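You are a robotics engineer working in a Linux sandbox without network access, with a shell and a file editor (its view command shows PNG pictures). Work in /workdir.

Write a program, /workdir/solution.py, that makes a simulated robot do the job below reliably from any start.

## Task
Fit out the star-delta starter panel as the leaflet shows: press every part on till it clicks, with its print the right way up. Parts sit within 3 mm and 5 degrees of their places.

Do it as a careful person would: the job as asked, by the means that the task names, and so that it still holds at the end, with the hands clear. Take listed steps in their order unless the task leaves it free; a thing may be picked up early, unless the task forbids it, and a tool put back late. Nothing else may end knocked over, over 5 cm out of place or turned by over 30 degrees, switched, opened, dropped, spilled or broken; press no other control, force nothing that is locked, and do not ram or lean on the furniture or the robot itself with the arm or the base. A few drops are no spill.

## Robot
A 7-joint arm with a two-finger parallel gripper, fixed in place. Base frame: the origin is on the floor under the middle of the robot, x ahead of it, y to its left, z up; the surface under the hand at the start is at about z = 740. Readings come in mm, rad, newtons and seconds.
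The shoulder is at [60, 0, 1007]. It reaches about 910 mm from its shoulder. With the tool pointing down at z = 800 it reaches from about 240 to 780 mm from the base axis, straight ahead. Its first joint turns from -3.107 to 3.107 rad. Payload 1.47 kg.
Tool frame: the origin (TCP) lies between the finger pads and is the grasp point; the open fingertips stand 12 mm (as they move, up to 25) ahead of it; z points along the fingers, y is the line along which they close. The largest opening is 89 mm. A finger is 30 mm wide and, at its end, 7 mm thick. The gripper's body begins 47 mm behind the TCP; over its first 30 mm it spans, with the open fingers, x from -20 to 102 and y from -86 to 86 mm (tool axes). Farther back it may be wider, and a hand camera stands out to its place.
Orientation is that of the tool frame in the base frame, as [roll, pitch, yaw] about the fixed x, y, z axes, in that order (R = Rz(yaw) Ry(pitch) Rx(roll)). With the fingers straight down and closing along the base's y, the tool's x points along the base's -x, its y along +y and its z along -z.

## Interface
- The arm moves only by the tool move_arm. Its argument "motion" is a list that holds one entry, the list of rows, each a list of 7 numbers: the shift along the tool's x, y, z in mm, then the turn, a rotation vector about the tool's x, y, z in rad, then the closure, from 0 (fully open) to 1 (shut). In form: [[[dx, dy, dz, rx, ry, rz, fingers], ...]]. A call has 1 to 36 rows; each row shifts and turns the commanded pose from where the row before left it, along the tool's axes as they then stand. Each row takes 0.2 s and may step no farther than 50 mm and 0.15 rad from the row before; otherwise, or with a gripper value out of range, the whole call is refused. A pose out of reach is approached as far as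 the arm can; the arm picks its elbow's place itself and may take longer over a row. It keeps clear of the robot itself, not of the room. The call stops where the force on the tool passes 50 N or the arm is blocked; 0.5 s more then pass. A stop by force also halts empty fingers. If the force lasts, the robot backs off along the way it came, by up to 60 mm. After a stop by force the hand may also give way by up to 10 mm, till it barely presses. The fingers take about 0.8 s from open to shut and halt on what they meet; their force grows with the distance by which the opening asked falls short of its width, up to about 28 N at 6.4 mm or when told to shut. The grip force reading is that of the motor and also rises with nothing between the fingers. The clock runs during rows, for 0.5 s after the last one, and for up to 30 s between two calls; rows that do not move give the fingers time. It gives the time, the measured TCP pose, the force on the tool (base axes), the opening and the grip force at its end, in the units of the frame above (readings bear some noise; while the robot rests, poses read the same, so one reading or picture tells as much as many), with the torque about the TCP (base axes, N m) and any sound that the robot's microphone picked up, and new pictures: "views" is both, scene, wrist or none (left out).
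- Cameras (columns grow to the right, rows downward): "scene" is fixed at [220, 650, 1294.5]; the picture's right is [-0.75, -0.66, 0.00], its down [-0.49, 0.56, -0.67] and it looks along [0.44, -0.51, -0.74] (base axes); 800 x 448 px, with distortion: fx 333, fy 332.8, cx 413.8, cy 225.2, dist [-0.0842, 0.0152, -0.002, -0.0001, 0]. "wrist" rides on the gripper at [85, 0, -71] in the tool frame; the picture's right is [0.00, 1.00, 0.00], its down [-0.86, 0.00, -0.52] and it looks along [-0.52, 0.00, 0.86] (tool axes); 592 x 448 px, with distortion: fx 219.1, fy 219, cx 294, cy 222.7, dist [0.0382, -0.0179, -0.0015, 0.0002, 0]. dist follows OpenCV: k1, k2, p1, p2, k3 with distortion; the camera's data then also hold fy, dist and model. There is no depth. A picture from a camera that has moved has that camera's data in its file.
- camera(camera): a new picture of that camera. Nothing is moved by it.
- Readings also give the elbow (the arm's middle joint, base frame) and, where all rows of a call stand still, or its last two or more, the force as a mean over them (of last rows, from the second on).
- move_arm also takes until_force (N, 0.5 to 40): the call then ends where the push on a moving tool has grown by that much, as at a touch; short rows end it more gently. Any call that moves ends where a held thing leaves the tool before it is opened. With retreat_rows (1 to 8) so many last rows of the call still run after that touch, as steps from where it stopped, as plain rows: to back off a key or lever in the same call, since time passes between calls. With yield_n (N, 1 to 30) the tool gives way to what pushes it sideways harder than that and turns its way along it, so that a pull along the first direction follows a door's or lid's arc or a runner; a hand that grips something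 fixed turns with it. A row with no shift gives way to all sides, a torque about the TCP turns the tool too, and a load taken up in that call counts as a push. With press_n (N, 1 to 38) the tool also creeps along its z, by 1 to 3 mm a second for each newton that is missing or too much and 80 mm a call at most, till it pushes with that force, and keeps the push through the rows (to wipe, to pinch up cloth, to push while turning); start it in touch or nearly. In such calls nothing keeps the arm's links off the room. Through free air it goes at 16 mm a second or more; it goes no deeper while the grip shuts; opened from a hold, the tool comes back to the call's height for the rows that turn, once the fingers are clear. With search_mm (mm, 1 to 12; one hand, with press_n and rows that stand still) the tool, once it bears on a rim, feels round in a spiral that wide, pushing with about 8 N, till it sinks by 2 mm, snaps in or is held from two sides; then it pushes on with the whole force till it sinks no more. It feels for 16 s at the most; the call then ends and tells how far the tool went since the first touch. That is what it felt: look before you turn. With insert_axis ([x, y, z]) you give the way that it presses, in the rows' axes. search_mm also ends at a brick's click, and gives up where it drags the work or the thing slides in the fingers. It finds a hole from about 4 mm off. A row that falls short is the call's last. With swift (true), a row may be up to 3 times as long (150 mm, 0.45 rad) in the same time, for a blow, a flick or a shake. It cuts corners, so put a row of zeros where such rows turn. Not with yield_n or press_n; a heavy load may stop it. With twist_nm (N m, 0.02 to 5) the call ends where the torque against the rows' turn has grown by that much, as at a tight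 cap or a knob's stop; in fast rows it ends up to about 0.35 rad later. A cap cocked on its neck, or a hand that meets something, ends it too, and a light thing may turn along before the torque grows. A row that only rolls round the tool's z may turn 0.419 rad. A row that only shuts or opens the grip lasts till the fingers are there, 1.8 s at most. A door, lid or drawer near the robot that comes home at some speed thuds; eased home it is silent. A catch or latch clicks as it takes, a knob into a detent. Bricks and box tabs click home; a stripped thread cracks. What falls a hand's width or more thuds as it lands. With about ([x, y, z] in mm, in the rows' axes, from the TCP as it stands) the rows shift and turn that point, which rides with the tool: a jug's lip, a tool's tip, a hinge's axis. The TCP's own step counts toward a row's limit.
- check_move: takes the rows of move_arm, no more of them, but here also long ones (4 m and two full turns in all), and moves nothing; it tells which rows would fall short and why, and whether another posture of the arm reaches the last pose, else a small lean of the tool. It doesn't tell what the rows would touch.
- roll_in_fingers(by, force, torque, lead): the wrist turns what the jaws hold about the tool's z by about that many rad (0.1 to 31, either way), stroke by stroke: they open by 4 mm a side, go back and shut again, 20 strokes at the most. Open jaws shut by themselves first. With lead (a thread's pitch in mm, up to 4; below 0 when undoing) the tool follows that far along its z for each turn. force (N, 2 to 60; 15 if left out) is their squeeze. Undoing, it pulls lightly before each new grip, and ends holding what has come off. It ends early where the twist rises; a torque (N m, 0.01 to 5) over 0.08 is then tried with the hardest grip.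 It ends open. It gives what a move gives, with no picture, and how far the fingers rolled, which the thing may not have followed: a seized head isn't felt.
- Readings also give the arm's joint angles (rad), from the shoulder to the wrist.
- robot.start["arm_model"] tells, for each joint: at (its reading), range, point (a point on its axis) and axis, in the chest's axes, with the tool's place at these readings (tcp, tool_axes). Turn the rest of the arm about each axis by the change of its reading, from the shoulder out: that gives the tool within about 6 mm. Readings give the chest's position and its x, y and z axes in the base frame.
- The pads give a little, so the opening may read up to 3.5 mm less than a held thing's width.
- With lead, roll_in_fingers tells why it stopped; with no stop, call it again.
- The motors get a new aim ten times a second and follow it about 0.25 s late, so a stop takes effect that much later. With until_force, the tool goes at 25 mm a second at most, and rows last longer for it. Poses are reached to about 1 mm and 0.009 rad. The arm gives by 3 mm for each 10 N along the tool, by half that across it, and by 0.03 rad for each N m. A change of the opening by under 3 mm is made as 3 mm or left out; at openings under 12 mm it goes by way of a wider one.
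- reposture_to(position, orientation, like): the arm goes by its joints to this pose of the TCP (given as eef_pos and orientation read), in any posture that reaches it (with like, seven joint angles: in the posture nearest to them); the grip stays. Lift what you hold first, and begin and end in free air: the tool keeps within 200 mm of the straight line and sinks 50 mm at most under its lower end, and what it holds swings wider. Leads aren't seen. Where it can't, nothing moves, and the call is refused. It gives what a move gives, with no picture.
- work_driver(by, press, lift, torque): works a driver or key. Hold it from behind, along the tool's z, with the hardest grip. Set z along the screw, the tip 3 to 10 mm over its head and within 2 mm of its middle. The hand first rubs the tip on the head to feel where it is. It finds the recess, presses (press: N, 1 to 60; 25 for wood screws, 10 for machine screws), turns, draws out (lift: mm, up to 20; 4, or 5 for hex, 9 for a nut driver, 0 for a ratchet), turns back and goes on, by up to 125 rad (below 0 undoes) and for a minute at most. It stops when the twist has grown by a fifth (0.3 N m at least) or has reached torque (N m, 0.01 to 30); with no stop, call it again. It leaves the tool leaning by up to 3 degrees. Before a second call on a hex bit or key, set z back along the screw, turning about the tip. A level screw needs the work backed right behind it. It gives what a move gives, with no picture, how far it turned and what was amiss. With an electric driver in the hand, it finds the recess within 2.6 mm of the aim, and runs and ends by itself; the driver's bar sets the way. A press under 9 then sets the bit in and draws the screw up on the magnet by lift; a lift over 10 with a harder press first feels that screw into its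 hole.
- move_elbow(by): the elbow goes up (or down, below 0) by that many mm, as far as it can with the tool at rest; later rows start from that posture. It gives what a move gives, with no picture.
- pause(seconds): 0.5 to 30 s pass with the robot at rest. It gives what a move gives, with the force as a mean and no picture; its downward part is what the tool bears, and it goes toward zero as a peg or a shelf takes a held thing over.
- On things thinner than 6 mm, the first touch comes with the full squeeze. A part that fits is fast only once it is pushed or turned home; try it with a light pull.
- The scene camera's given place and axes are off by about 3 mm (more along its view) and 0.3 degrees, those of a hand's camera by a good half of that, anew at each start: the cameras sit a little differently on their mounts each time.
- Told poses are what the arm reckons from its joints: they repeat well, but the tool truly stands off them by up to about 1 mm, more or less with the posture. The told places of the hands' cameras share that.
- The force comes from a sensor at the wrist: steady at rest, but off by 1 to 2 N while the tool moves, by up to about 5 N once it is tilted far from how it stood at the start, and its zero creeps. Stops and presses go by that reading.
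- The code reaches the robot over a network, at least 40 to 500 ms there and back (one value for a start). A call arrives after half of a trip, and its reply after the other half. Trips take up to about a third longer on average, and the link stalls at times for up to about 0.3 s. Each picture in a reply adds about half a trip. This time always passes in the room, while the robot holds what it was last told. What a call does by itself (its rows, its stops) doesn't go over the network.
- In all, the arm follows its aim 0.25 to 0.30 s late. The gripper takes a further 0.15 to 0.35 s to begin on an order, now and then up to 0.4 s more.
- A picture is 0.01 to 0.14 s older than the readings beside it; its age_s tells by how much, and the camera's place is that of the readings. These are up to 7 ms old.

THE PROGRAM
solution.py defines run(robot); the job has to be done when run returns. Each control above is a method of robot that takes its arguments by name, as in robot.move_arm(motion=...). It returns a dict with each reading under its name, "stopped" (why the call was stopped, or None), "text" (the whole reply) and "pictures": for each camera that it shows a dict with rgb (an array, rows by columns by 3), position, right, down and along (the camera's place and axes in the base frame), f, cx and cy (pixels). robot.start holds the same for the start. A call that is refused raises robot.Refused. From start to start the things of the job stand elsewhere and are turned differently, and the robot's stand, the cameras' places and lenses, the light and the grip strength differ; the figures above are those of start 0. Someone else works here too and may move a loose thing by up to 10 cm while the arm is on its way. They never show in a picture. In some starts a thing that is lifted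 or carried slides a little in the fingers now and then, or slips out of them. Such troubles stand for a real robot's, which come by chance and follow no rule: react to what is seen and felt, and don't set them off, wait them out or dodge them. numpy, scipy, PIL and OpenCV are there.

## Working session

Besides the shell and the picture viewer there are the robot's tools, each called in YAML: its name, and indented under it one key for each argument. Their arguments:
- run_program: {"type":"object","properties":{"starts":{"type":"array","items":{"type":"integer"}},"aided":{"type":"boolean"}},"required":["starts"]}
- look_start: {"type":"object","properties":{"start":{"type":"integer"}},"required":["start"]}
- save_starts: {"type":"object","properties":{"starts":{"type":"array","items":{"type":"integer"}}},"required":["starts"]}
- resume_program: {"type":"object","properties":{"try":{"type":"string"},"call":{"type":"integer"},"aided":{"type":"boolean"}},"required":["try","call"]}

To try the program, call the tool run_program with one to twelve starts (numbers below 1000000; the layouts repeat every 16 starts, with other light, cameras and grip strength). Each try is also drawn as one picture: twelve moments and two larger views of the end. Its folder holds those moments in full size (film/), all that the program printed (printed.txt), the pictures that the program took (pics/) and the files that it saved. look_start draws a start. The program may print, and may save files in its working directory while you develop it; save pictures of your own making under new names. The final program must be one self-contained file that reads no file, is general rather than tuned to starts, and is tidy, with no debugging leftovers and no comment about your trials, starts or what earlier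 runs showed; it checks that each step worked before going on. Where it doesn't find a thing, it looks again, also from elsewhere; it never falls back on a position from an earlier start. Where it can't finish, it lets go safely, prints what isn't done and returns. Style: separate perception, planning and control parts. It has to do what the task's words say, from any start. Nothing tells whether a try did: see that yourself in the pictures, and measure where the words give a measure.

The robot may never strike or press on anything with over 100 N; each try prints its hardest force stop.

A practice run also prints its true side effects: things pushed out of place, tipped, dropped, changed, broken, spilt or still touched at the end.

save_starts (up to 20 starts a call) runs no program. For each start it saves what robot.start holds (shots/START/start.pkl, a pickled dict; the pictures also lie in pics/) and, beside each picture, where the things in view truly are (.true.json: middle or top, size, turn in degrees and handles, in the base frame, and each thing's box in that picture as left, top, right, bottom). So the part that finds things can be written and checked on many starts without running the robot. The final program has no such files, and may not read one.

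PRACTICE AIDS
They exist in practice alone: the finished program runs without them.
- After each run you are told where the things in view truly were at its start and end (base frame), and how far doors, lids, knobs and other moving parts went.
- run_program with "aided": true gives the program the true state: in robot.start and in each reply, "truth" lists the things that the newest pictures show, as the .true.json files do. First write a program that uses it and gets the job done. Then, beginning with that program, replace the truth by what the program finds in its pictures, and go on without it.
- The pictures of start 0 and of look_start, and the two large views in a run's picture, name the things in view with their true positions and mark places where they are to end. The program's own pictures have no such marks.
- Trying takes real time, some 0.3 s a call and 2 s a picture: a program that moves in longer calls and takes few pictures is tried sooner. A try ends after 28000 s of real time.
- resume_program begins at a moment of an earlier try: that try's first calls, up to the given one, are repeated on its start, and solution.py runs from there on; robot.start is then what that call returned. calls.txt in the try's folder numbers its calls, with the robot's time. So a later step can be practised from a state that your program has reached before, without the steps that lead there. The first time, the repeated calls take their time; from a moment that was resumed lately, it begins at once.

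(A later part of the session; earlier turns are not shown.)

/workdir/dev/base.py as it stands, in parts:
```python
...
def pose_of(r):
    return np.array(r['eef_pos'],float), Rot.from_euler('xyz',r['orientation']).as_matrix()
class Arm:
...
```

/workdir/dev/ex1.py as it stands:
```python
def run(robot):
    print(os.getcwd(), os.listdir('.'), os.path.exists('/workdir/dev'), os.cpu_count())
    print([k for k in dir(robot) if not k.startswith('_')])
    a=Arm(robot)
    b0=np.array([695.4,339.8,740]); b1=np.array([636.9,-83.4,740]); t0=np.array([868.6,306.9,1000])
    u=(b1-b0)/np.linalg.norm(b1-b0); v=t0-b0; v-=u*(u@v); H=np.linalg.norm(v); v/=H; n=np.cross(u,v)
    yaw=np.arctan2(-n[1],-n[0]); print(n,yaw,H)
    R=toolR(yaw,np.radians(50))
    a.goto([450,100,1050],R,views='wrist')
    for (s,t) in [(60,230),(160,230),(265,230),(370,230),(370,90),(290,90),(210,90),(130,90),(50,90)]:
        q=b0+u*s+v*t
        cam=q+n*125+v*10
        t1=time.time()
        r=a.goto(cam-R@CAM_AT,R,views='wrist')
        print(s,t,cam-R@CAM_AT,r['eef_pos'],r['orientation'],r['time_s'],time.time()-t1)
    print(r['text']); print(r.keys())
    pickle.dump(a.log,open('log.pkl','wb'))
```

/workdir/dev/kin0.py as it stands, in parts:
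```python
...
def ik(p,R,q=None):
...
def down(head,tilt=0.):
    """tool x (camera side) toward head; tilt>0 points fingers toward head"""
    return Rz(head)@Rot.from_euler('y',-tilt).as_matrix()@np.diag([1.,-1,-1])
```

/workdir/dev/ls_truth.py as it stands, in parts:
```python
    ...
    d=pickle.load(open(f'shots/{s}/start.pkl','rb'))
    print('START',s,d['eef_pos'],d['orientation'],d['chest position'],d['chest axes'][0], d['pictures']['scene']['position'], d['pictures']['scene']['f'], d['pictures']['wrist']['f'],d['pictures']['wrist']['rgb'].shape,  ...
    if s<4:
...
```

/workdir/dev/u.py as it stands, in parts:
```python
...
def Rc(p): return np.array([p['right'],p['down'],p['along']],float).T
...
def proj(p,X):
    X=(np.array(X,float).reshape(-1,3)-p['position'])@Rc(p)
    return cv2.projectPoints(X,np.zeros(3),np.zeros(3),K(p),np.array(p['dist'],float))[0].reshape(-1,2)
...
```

View /workdir/v/p0.png

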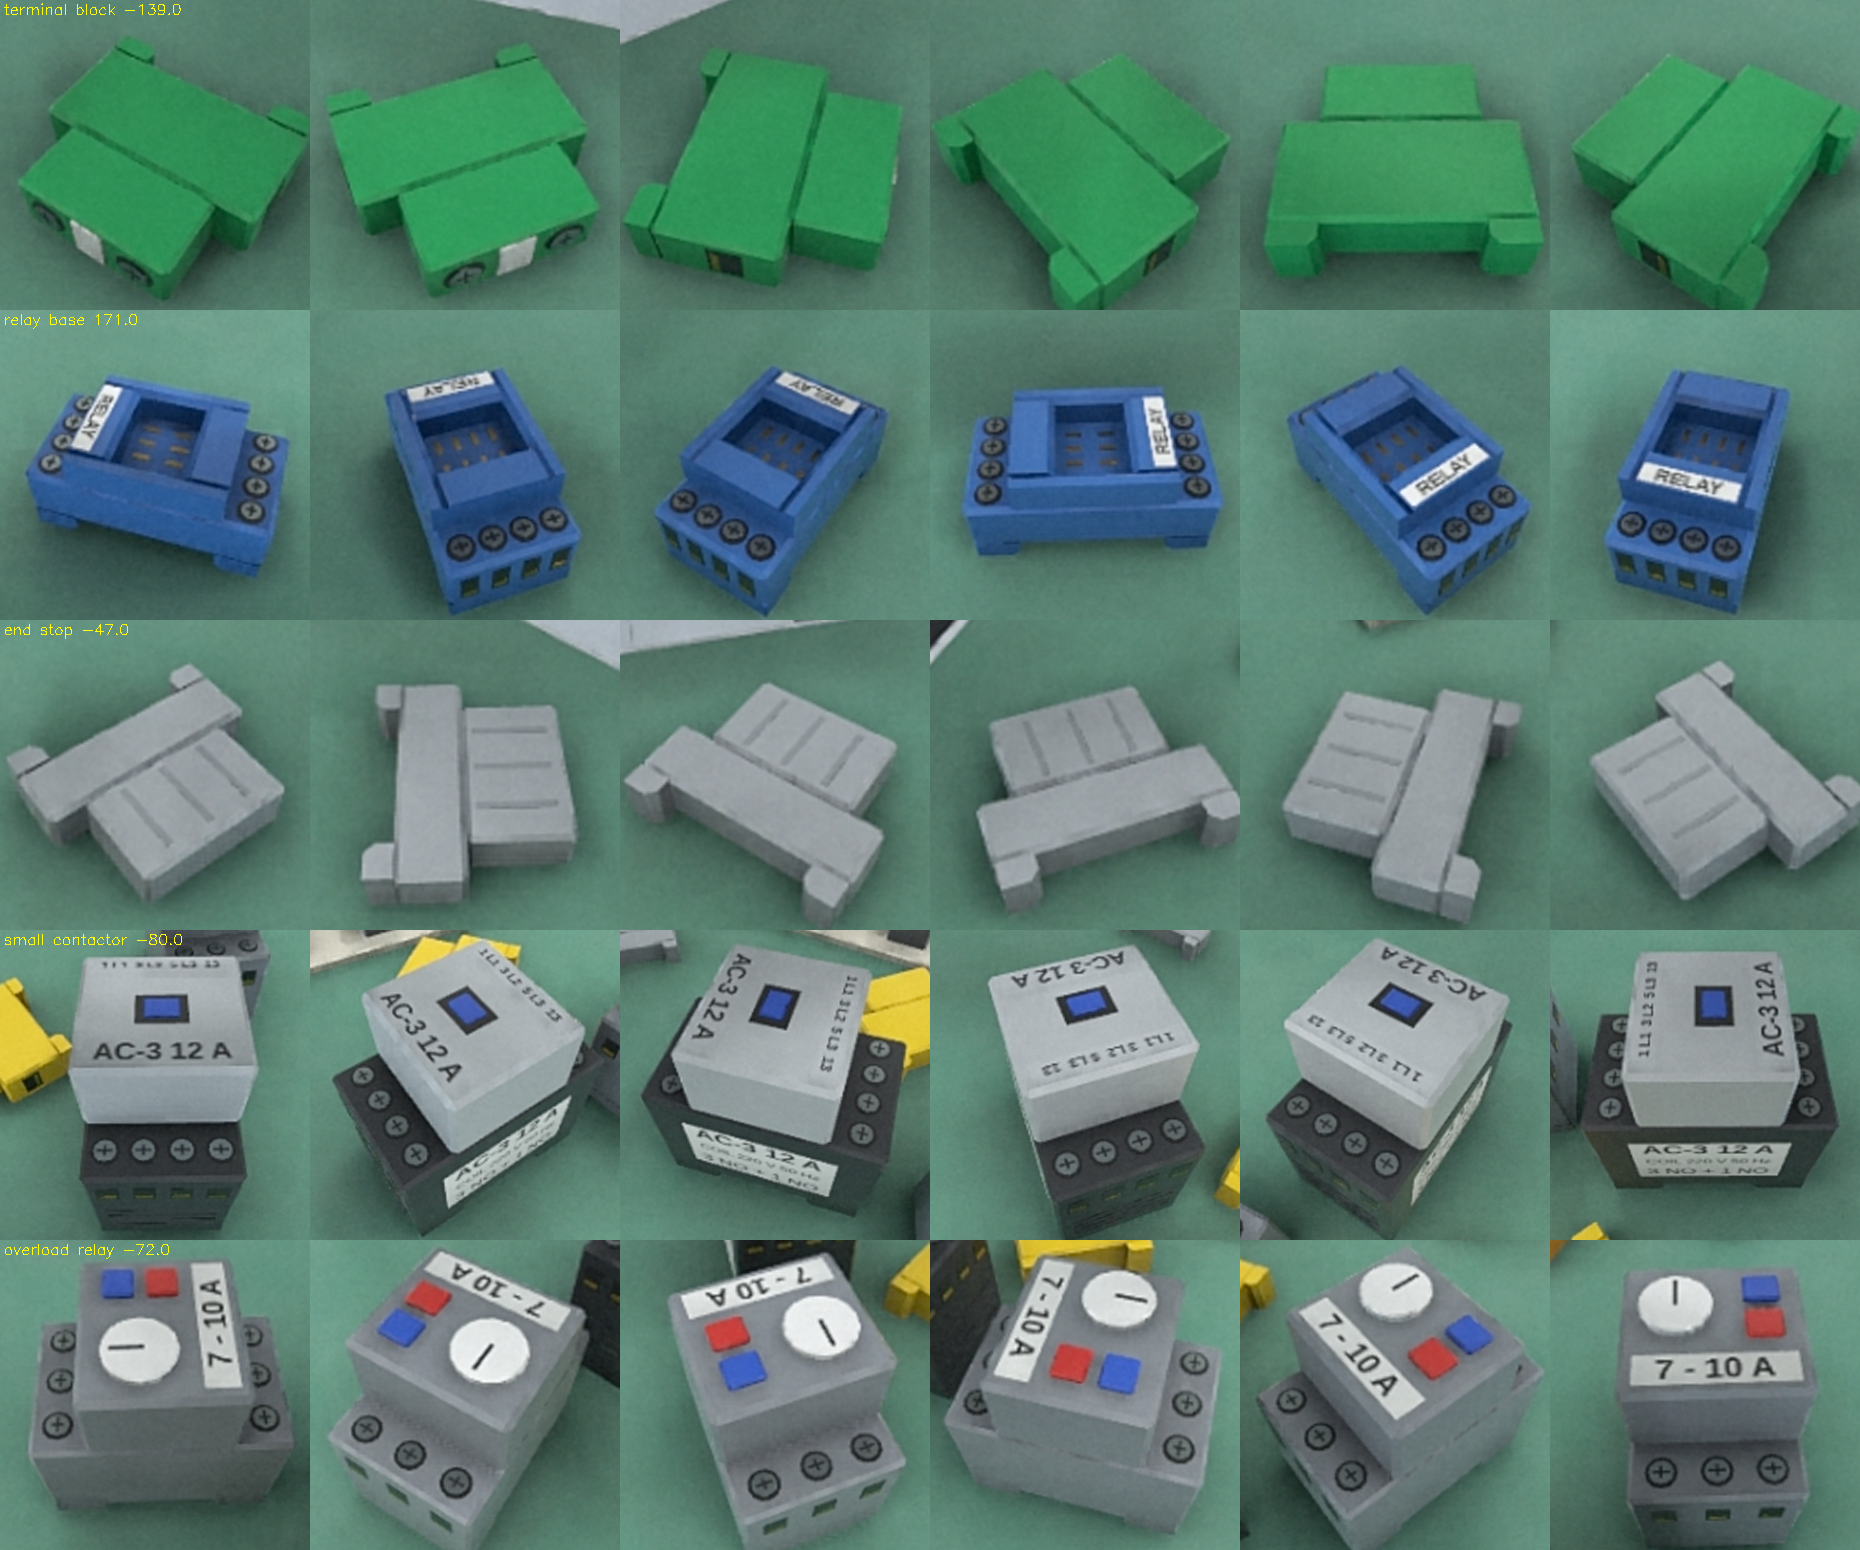

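View /workdir/v/p1.png

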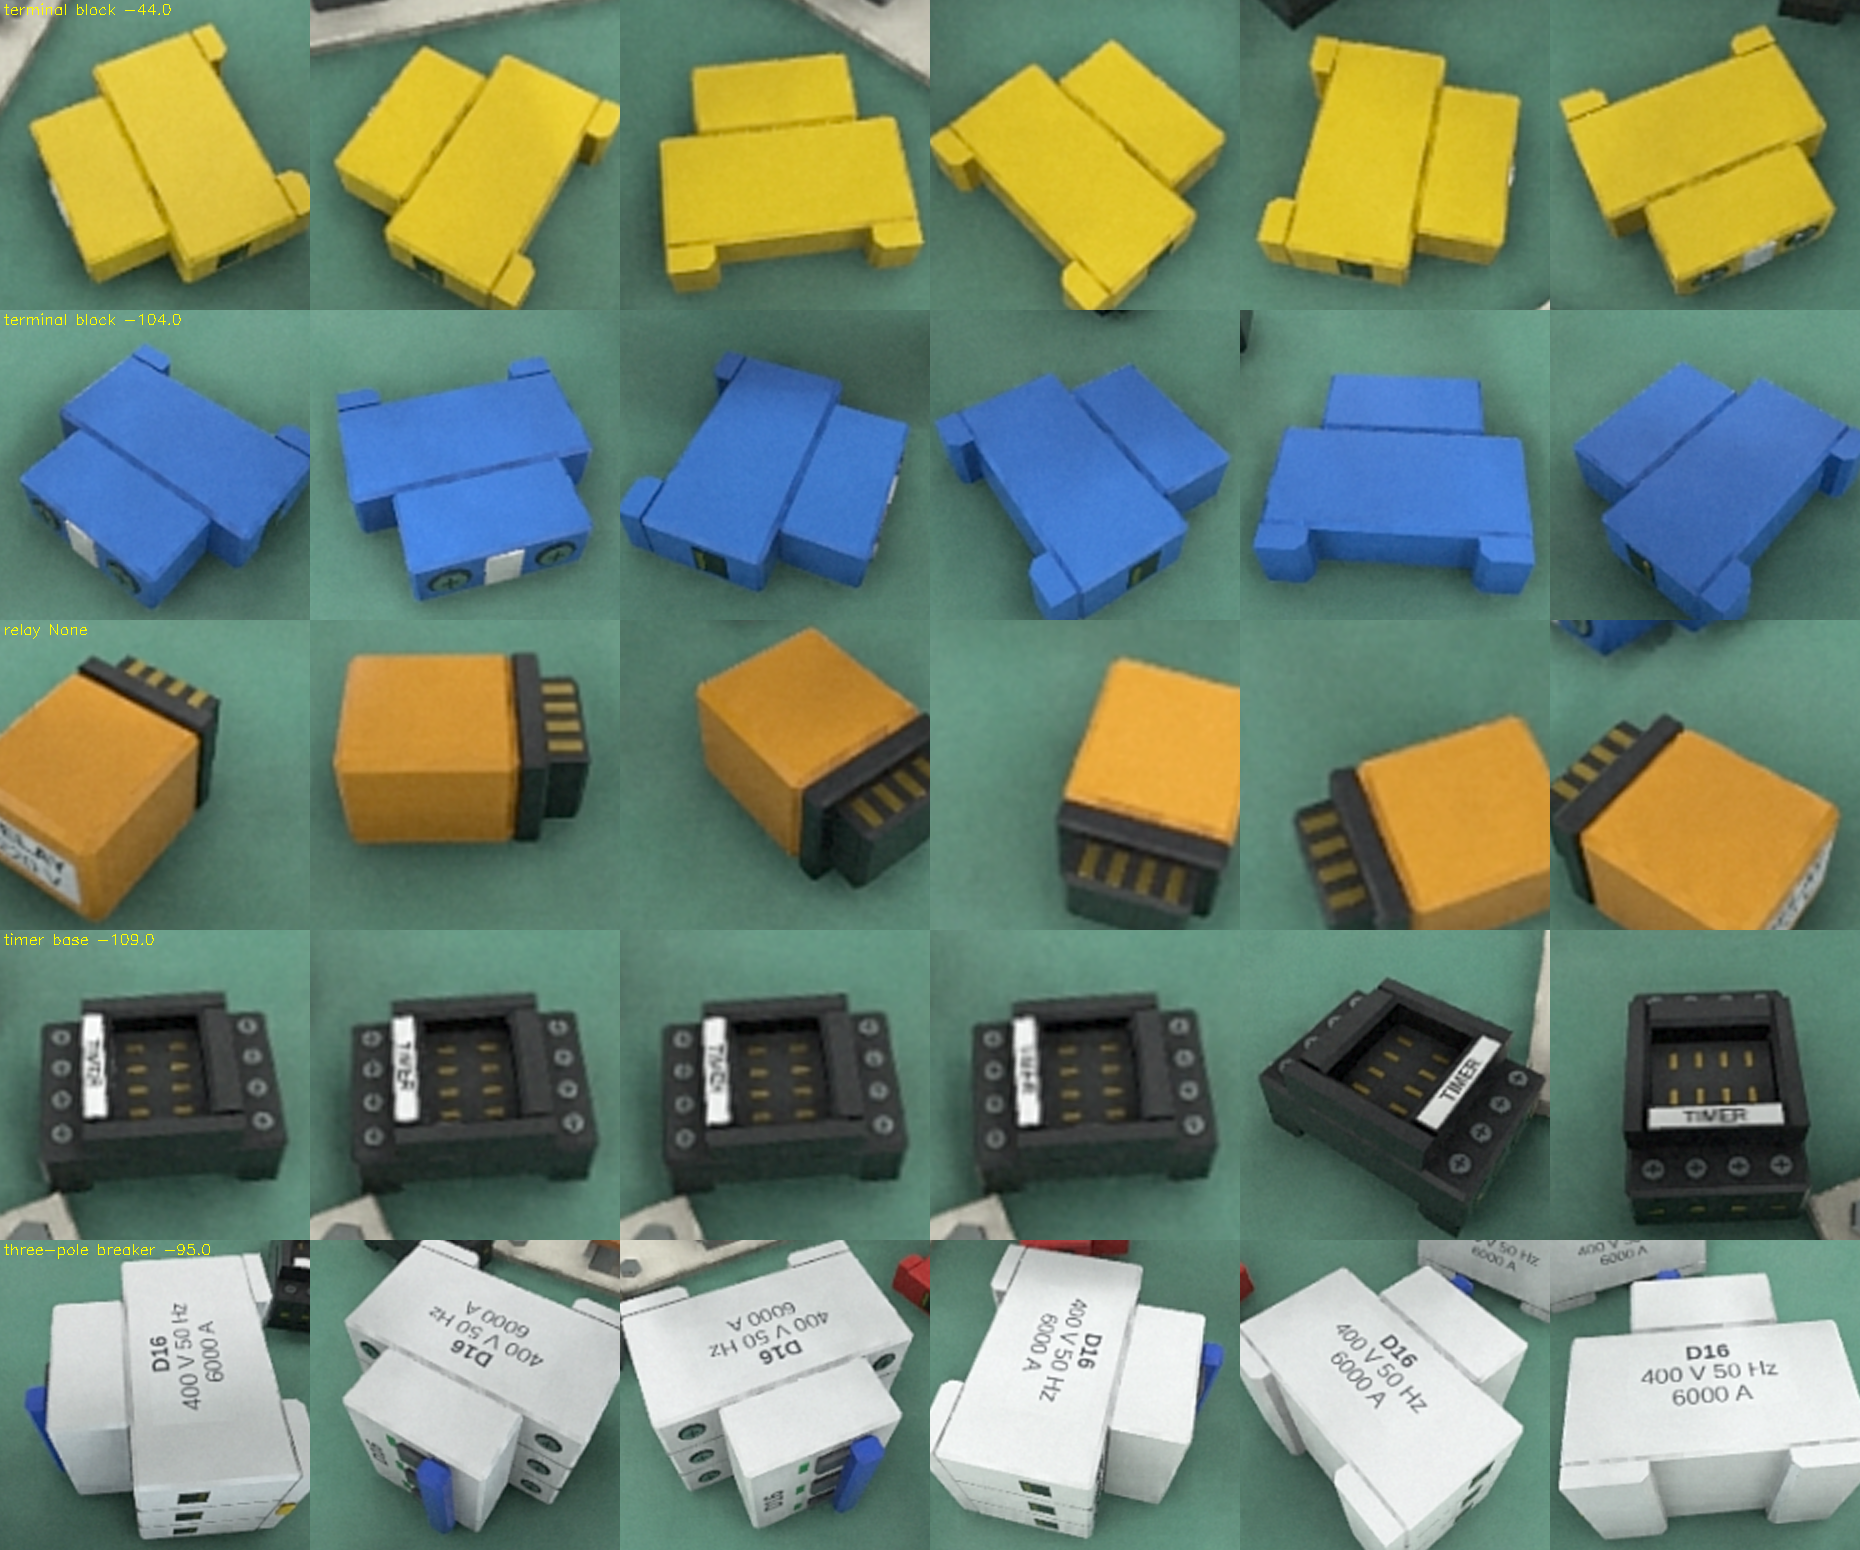

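View /workdir/v/p2.png

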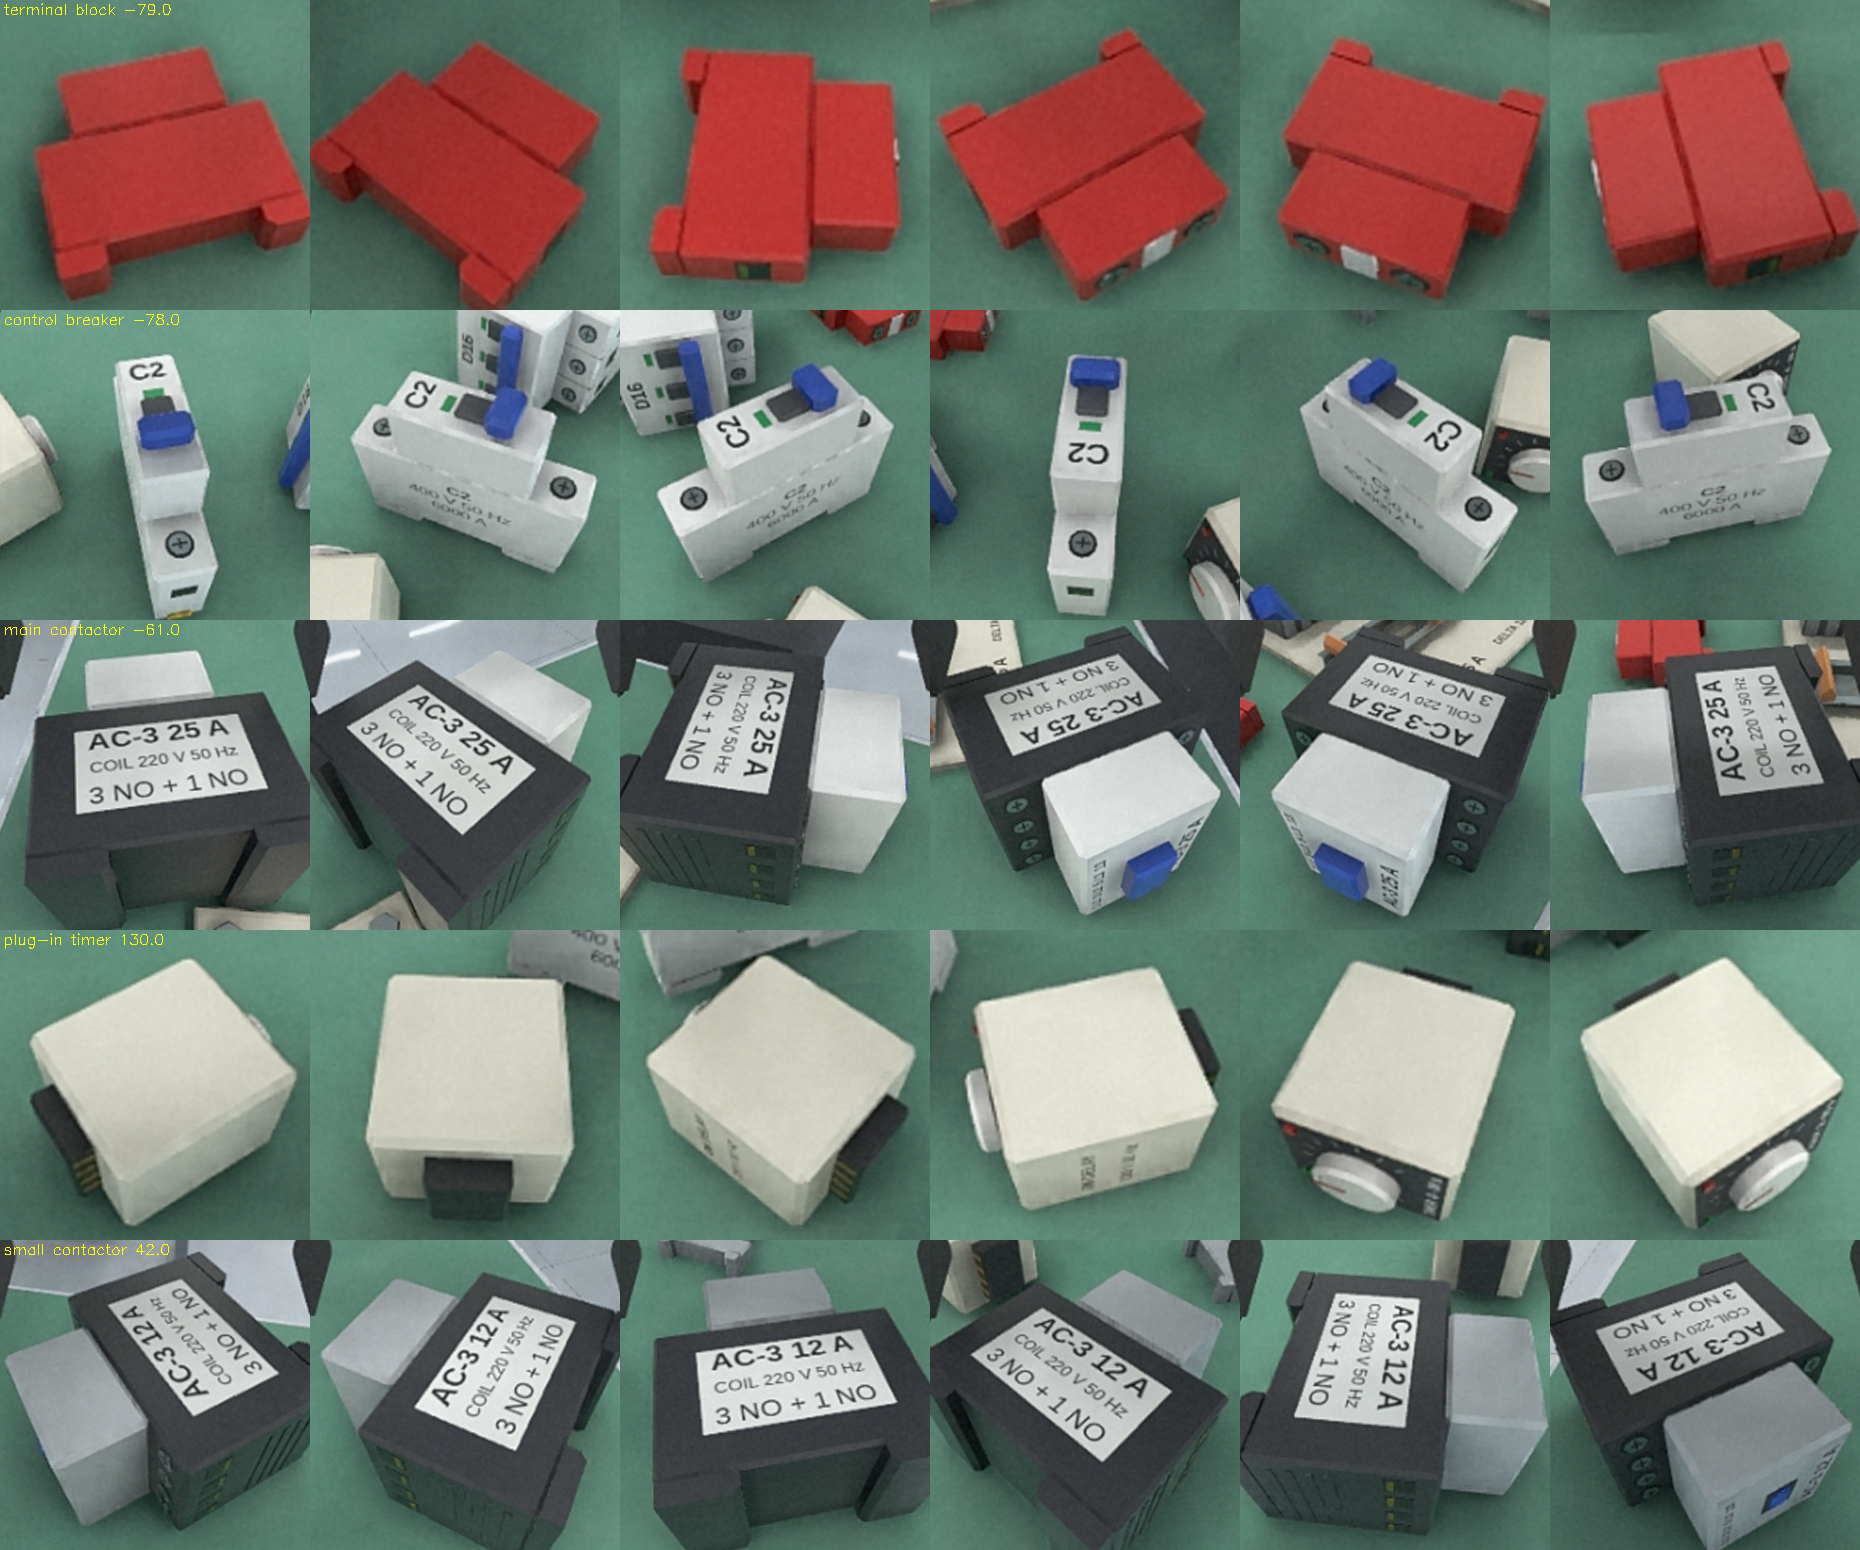

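```bash
cd /workdir; grep -n -A3 -B3 -E "aux|timer base|STOP" runs/004_start0/printed.txt | cut -c1-200; python3 - <<'E'
import pickle
L=pickle.load(open('/workdir/runs/004_start0/log.pkl','rb'))
for t,r in L:
    if t['name']=='timer base': print(r['text']); break
E
```

```text
57-relay 27 190.4 [0.47 0.43 1.5 ] [0.143, 0.517, -0.476, 1.796, 0.19, 1.014, -0.6]
58-relay 80 194.1 [-0.31  0.38  0.3 ] [0.03, 0.466, -0.33, 1.862, 0.014, 0.864, -1.391]
59-relay 135 197.8 [ 0.27  0.44 -0.3 ] [-0.14, 0.499, -0.145, 1.948, -0.049, 0.604, -2.302]
60:no ik auxiliary block 135
61:no ik auxiliary block 80
62:no ik auxiliary block 27
63:no ik auxiliary block -27
64:no ik auxiliary block -80
65:no ik auxiliary block -135
66:timer base -135 205.5 [  1.94 -27.5   43.4 ] [-0.695, 1.63, 1.824, 1.827, -1.573, 1.686, -3.06]
67:timer base -80 207.5 [ 17.75 -26.23  53.7 ] [-0.691, 1.613, 1.836, 1.822, -1.553, 1.695, -3.06]
68:timer base -27 209.5 [ 25.37 -12.26  63.5 ] [-0.688, 1.595, 1.85, 1.813, -1.534, 1.703, -3.06]
69:timer base 27 211.4 [18.34  2.68 73.5 ] [-0.684, 1.578, 1.862, 1.805, -1.517, 1.712, -3.06]
70:timer base 80 217.2 [-0.24  0.07 -0.5 ] [-0.559, 1.625, 1.7, 1.749, -1.693, 1.82, -0.654]
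71:timer base 135 220.9 [ 0.    1.16 -0.8 ] [-0.599, 1.592, 1.712, 1.796, -1.7, 1.716, -1.599]
72-three-pole breaker 135 225.0 [0.46 0.37 0.  ] [-0.449, 1.567, 1.751, 1.857, -1.653, 1.737, -1.576]
73-three-pole breaker 80 228.7 [-0.26  0.49 -0.5 ] [-0.394, 1.536, 1.749, 1.789, -1.581, 1.852, -0.632]
74-three-pole breaker 27 232.4 [-0.1  -0.08 -0.3 ] [-0.374, 1.553, 1.766, 1.73, -1.485, 1.895, 0.288]
time_s: 205.5
eef_pos: [579.4, 216.3, 857.4]
orientation: [3.136, 0.143, -2.098]
ft_force: [0.0, 0.2, -0.2]
moment: [-0.03, -0.03, 0.0]
finger_gap: 88.9
grasp_force: 0.0
joint angles: [-0.695, 1.63, 1.824, 1.827, -1.573, 1.686, -3.06]
elbow: [317.9, -148.9, 1002.0]
out of reach, approached as far as the arm can: row 1 (row 1: joint 7 at its end (1 is at the shoulder); short by 24.0 mm and 0.07 rad)
joints allow a turn about the tool's z of: [6.109, 0.0]
chest position: [0.1, 0.2, 1007.1]
chest axes: [[1.0, 0.0, 0.0], [0.0, 1.0, 0.0], [0.0, 0.0, 1.0]]
```

```bash
cd /workdir
cat > dev/cal0.py <<'E'
import sys; sys.path.insert(0,'/workdir/dev')
from u import *
from scipy.optimize import least_squares
from scipy.spatial.transform import Rotation as Rot
np.set_printoptions(precision=3,suppress=True,linewidth=160)
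L=pickle.load(open('/workdir/runs/004_start0/log.pkl','rb'))
G={}
for t,r in L: G.setdefault((t['name'],tuple(t['centre'])),[]).append(r['pictures']['wrist'])
def corr(p,d):
    R=Rc(p); q=dict(p); q['position']=p['position']+R@d[:3]; R=R@Rot.from_rotvec(d[3:6]/1000).as_matrix()
    q['right'],q['down'],q['along']=R.T; return q
def patch(p,c,half,step,blur):
    g=np.arange(-half,half+.01,step); X=np.array(c)+np.stack(np.meshgrid(g,g)+(np.zeros((len(g),)*2),),-1)
    m=proj(p,X).reshape(len(g),len(g),2).astype(np.float32)
    a=cv2.remap(p['g'],m[...,0],m[...,1],cv2.INTER_CUBIC); a=cv2.GaussianBlur(a,(0,0),blur); return (a-a.mean())/a.std()
sets=[(k,z) for k in G for n,c,z in [('main contactor',274,795),('small contactor',435,785),('three-pole breaker',504,794),('small contactor',404,820),('overload relay',501,807)] if k[0]==n and k[1][0]==c]
for k,z in sets:
    for p in G[k]: p['g']=p['rgb'].mean(2).astype(np.float32)
x=np.zeros(6+len(sets))
for blur in (4,2,1):
    def res(x):
        out=[]
        for i,(k,z) in enumerate(sets):
            P=np.array([patch(corr(p,x),[k[1][0],k[1][1],z+x[6+i]],17,.5,blur) for p in G[k]]); out.append((P-P.mean(0)).ravel())
        return np.concatenate(out)
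    def jac(x):
        r=res(x); return np.array([(res(x+.2*e)-res(x-.2*e))/.4 for e in np.eye(len(x))]).T
    s=least_squares(res,x,jac,max_nfev=8); x=s.x; print(x,np.sqrt(np.mean(s.fun**2)))
for i,(k,z) in enumerate(sets):
    P=np.array([patch(corr(p,x),[k[1][0],k[1][1],z+x[6+i]],17,.25,1) for p in G[k]]); M=P.mean(0)
    w=cv2.createHanningWindow(M.shape,cv2.CV_32F)
    print(k[0],np.array([cv2.phaseCorrelate(M.copy(),p.copy(),w)[0] for p in P]).ravel()*.25)
np.save('/workdir/dev/delta0.npy',x[:6])
E
python3 dev/cal0.py
```

```text
[ 1.376 -3.137 -9.987 -6.726  0.807  3.748 -3.418 -1.136 -6.461 -4.13  -3.294] 0.18429975
[  1.52   -0.801 -13.153  -3.382  -0.184   3.239  -0.13    1.801  -3.511  -0.665   0.035] 0.19950259
[  1.585   1.427 -15.836  -1.95   -0.653   2.205   3.181   5.195  -0.315   2.844   3.37 ] 0.2375218
small contactor [ 0.032  0.001 -0.165 -0.052  0.054  0.061  0.022 -0.062  0.053  0.091  0.002 -0.084]
overload relay [ 0.079 -0.122 -0.093 -0.104 -0.166  0.004 -0.065  0.133  0.117  0.069  0.127  0.15 ]
three-pole breaker [-0.03  -0.097 -0.002 -0.028  0.07   0.002  0.018 -0.003 -0.011  0.093 -0.066  0.04 ]
main contactor [-0.016  0.047 -0.003  0.15  -0.003 -0.052 -0.001 -0.109 -0.097  0.013  0.181 -0.052]
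small contactor [-0.012 -0.034  0.012 -0.065 -0.09   0.163  0.084  0.021 -0.029 -0.19   0.072  0.099]
```

```bash
cd /workdir; cat > dev/cal1.py <<'E'
exec(open('/workdir/dev/cal0.py').read().split("sets=[")[0])
# bundle adjustment on the printed panel, run 003 + start picture + orbit views that show it
L3=[r['pictures']['wrist'] for r in pickle.load(open('/workdir/runs/003_start0/log.pkl','rb'))]
allv=L3+[r['pictures']['wrist'] for t,r in L]+[pickle.load(open('/workdir/shots/0/start.pkl','rb'))['pictures']['wrist']]
for p in allv: p['g']=p['rgb'].mean(2).astype(np.float32)
spots=[(528,160,743,9),(528,118,743,9),(528,70,743,9),(522,-10,743,12),(522,-45,743,12),(300,172,743,9),(300,105,743,9),(300,38,743,9),(300,-25,743,9),(300,-85,743,9),(274,253,795,17),(435,588,785,17),(504,313,794,17)]
def ok(p,s):
    c=np.array(s[:3],float); X=(c-p['position'])@Rc(p)
    if X[2]<50: return False
    u,v=proj(p,c)[0]; d=(p['position']-c); D=np.linalg.norm(d)
    return 30<u<560 and 25<v<245 and d[2]/D>.62 and D<400
sets=[(s,[p for p in allv if ok(p,s)]) for s in spots]
print([len(v) for s,v in sets])
x=np.zeros(7)
def P_(s,v,x,blur): return np.array([patch(corr(p,x),[s[0],s[1],s[2]+(x[6] if s[2]==743 else 0)],s[3],.75,blur) for p in v])
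for blur in (3,1.5,1.2):
    keep=[]
    for s,v in sets:
        P=P_(s,v,x,blur); M=np.median(P,0); c=[np.corrcoef(M.ravel(),p.ravel())[0,1] for p in P]
        keep.append((s,[p for p,k in zip(v,c) if k>(.6 if blur>2 else .85)]))
    keep=[k for k in keep if len(k[1])>1]; print([len(v) for s,v in keep])
    def res(x):
        out=[]
        for s,v in keep:
            P=P_(s,v,x,blur); out.append((P-P.mean(0)).ravel())
        return np.concatenate(out)
    jac=lambda x:np.array([(res(x+.2*e)-res(x-.2*e))/.4 for e in np.eye(len(x))]).T
    r=least_squares(res,x,jac,max_nfev=6); x=r.x; print(x,np.sqrt(np.mean(r.fun**2)))
for s,v in keep:
    P=P_(s,v,x,1); M=P.mean(0); w=cv2.createHanningWindow(M.shape,cv2.CV_32F)
    print(s,np.round(np.array([cv2.phaseCorrelate(M.copy(),p.copy(),w)[0] for p in P]).std(0)*.75,2))
np.save('/workdir/dev/delta0.npy',x[:6])
E
time python3 dev/cal1.py
```

```text
[10, 5, 4, 4, 7, 8, 0, 2, 1, 4, 6, 7, 9]
[9, 4, 4, 3, 4, 3, 2, 3, 6, 7, 8]
[ 1.035  1.581  1.731  2.723  0.568 -1.148  2.541] 0.23873009
[8, 3, 4, 3, 4, 2, 2, 2, 6, 7, 8]
[ 0.777  1.312  2.837  0.864  4.202 -1.603  2.834] 0.19178736
[9, 4, 4, 4, 6, 2, 2, 3, 6, 7, 8]
[ 0.819  1.212  2.875  0.229  3.907 -1.561  2.922] 0.2017165
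(528, 160, 743, 9) [0.09 0.31]
(528, 118, 743, 9) [0.16 0.38]
(528, 70, 743, 9) [0.23 0.15]
(522, -10, 743, 12) [0.26 0.15]
(522, -45, 743, 12) [0.27 0.28]
(300, 172, 743, 9) [0.24 0.19]
(300, 38, 743, 9) [0.02 0.05]
(300, -85, 743, 9) [0.07 0.19]
(274, 253, 795, 17) [0.1  0.05]
(435, 588, 785, 17) [0.24 0.37]
(504, 313, 794, 17) [0.12 0.08]
numpy/_core/fromnumeric.py:3860: RuntimeWarning: Mean of empty slice.
  return _methods._mean(a, axis=axis, dtype=dtype,
numpy/_core/_methods.py:144: RuntimeWarning: invalid value encountered in scalar divide
  ret = ret.dtype.type(ret / rcount)

real	0m8.023s
user	0m7.461s
sys	0m0.423s
```

```bash
cd /workdir; cat > dev/rect.py <<'E'
exec(open('/workdir/dev/cal0.py').read().split("sets=[")[0])
D0=np.load('/workdir/dev/delta0.npy')
def rect(ps,o,ex,ey,hx,hy,sc=6,mincos=.3,delta=D0,gam=.8):
    o,ex,ey=map(lambda a:np.array(a,float),(o,ex,ey)); n=np.cross(ex,ey)
    gx=(np.arange(int(2*hx*sc))+.5)/sc-hx; gy=hy-(np.arange(int(2*hy*sc))+.5)/sc
    X=o+gx[None,:,None]*ex+gy[:,None,None]*ey; out=[]
    for p in ps:
        p=corr(p,delta); d=p['position']-o
        if abs(d@n)/np.linalg.norm(d)<mincos or d@n<0: continue
        m=proj(p,X).reshape(len(gy),len(gx),2).astype(np.float32)
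        out.append(cv2.remap(np.ascontiguousarray(p['rgb'][...,::-1]),m[...,0],m[...,1],cv2.INTER_CUBIC))
    im=np.mean(out,0) if out else np.zeros((len(gy),len(gx),3))
    im=(255*(im/255.)**gam).astype(np.uint8).copy()
    for k in range(-200,200,5):
        for j in range(-200,200,5):
            x,y=int((k+hx)*sc),int((hy-j)*sc)
            if k%10==0 and j%10==0: cv2.drawMarker(im,(x,y),(255,0,255) if k and j else (0,255,255),cv2.MARKER_CROSS,5,1)
    return im
def tile(ims,W=1900):
    rows=[];cur=[];w=0
    for i in ims:
        if w+i.shape[1]>W: rows.append(cur);cur=[];w=0
        cur.append(i);w+=i.shape[1]+4
    rows.append(cur); H=sum(max(i.shape[0] for i in r)+4 for r in rows); out=np.zeros((H,W,3),np.uint8); y=0
    for r in rows:
        x=0
        for i in r: out[y:y+i.shape[0],x:x+i.shape[1]]=i; x+=i.shape[1]+4
        y+=max(i.shape[0] for i in r)+4
    return out
TR={(t['name'],tuple(t['centre'])):t for t,r in L}
E
cat > dev/m1.py <<'E'
exec(open('/workdir/dev/rect.py').read())
ims=[]
for k,t in TR.items():
    if k[0]=='relay': t=dict(centre=[590,-141,751],yaw=-96,tilt=90,size=[22,28,44],foot_top_z=[740,762])
    if t['tilt']==90 and k[1][0] not in (283,648,384,343):
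        y=np.radians(t['yaw']); ex=[np.cos(y),np.sin(y),0]; ey=[-np.sin(y),np.cos(y),0]
        h=max(t['size'])/2+6
        im=rect(G[k],[*t['centre'][:2],740+t['size'][0]],ex,ey,h,h); cv2.putText(im,k[0],(3,14),0,.5,(0,255,255),1); ims.append(im)
cv2.imwrite('/workdir/v/a.png',tile(ims))
E
python3 dev/m1.py
```

```text
(no output)
```

View /workdir/v/a.png

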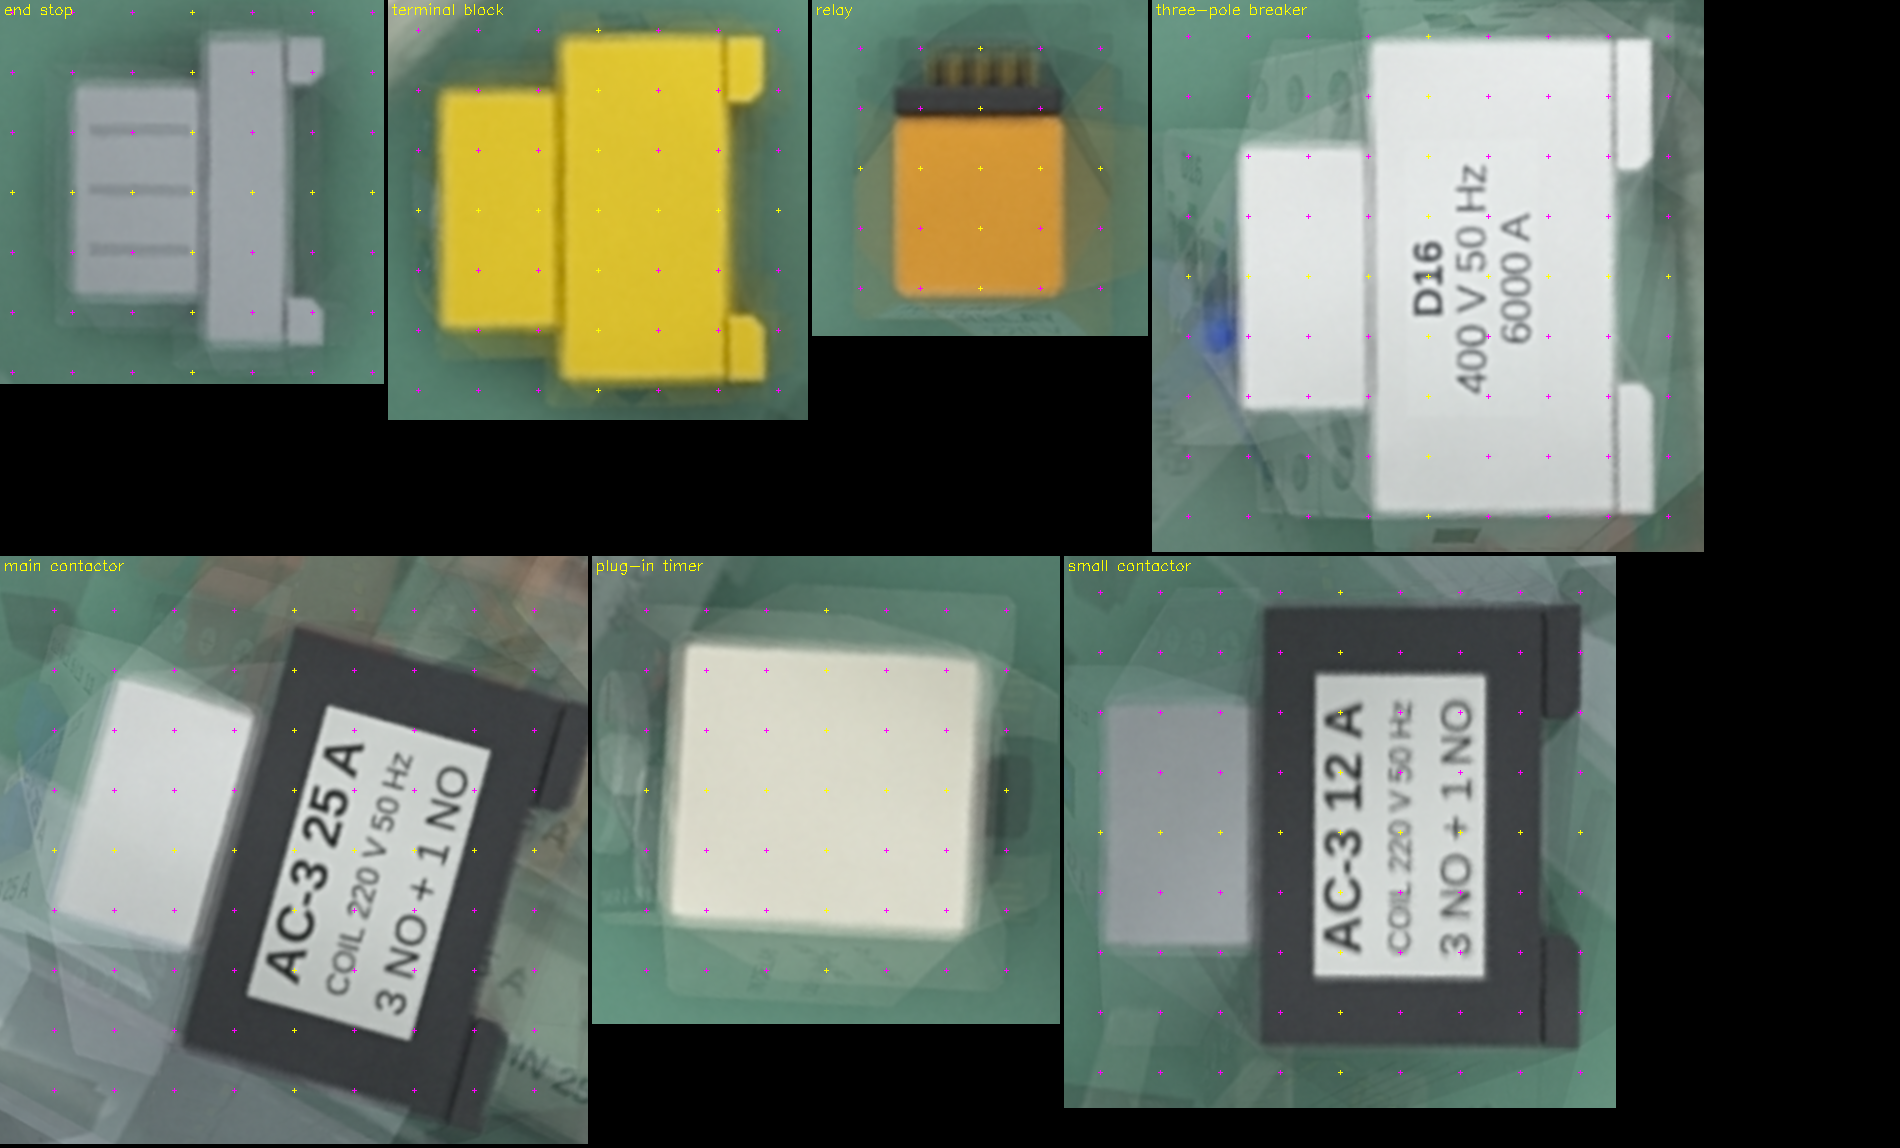

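```bash
cd /workdir
cat > dev/ex4.py <<'E'
def rp(robot,a,p,R,q=None):
    q=ik(np.array(p,float),R,q); t=a.last['time_s']; q0=np.array(a.last['joint angles'])
    a.last=robot.reposture_to(position=[float(x) for x in p],orientation=[float(x) for x in Rot.from_matrix(R).as_euler('xyz')],like=[float(x) for x in q])
    print('repost dt',round(a.last['time_s']-t,1),'dq',np.abs(q-q0).max().round(2),'err',np.array(a.last['eef_pos'])-p,np.array(a.last['joint angles'])-q)
    return q
def run(robot):
    a=Arm(robot); s=robot.start['pictures']['scene']; out=[]; t0=time.time()
    rp(robot,a,[400,0,1080],down(0))
    if abs(s['position'][1]-650)<1 and abs(robot.start['eef_pos'][0]-455)<1:
        p=s['position']+s['along']*300+s['down']*110
        for x in (s['right'],s['along'],-s['right']):
            z=s['down']; x=x-z*(x@z); x/=np.linalg.norm(x); R=np.array([x,np.cross(z,x),z]).T
            R=Rot.from_matrix(R).as_matrix()
            if ik(p,R) is None: print('noik'); continue
            rp(robot,a,p,R)
            for g in (0,.2,.4,.6,.8,1):
                a.grip=g; r=robot.move_arm(motion=[[[0,0,0,0,0,0,g]]*3],views='both'); out.append(r); print(g,r['finger_gap'],r['grasp_force'],r['time_s'],r['eef_pos'],r['ft_force'])
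            a.grip=0; a.last=robot.move_arm(motion=[[[0,0,0,0,0,0,0]]*3])
        pickle.dump(out,open('log.pkl','wb'))
    rp(robot,a,[450,100,900],down(1.))
    for row in [[0,0,0]]*2+[[.3,0,0]]*4+[[0,.5,0]]*3+[[0,0,.5]]*3+[[-1,0,0]]*2+[[30,0,0],[0,0,0],[-30,0,0],[0,0,0]]:
        r=robot.move_arm(motion=[[row+[0,0,0,0]]]); p,R=pose_of(r); print(row,r['time_s'],down(1.).T@(p-[450,100,900]),Rot.from_matrix(down(1.).T@R).as_rotvec()*1000)
    print(robot.check_move(motion=[[[0,0,50,0,0,0,0],[600,0,0,0,0,0,0]]]))
    print('real',t0,time.time()-t0)
E
cat dev/base.py dev/kin0.py dev/ex4.py > solution.py
```

```text
(no output)
```

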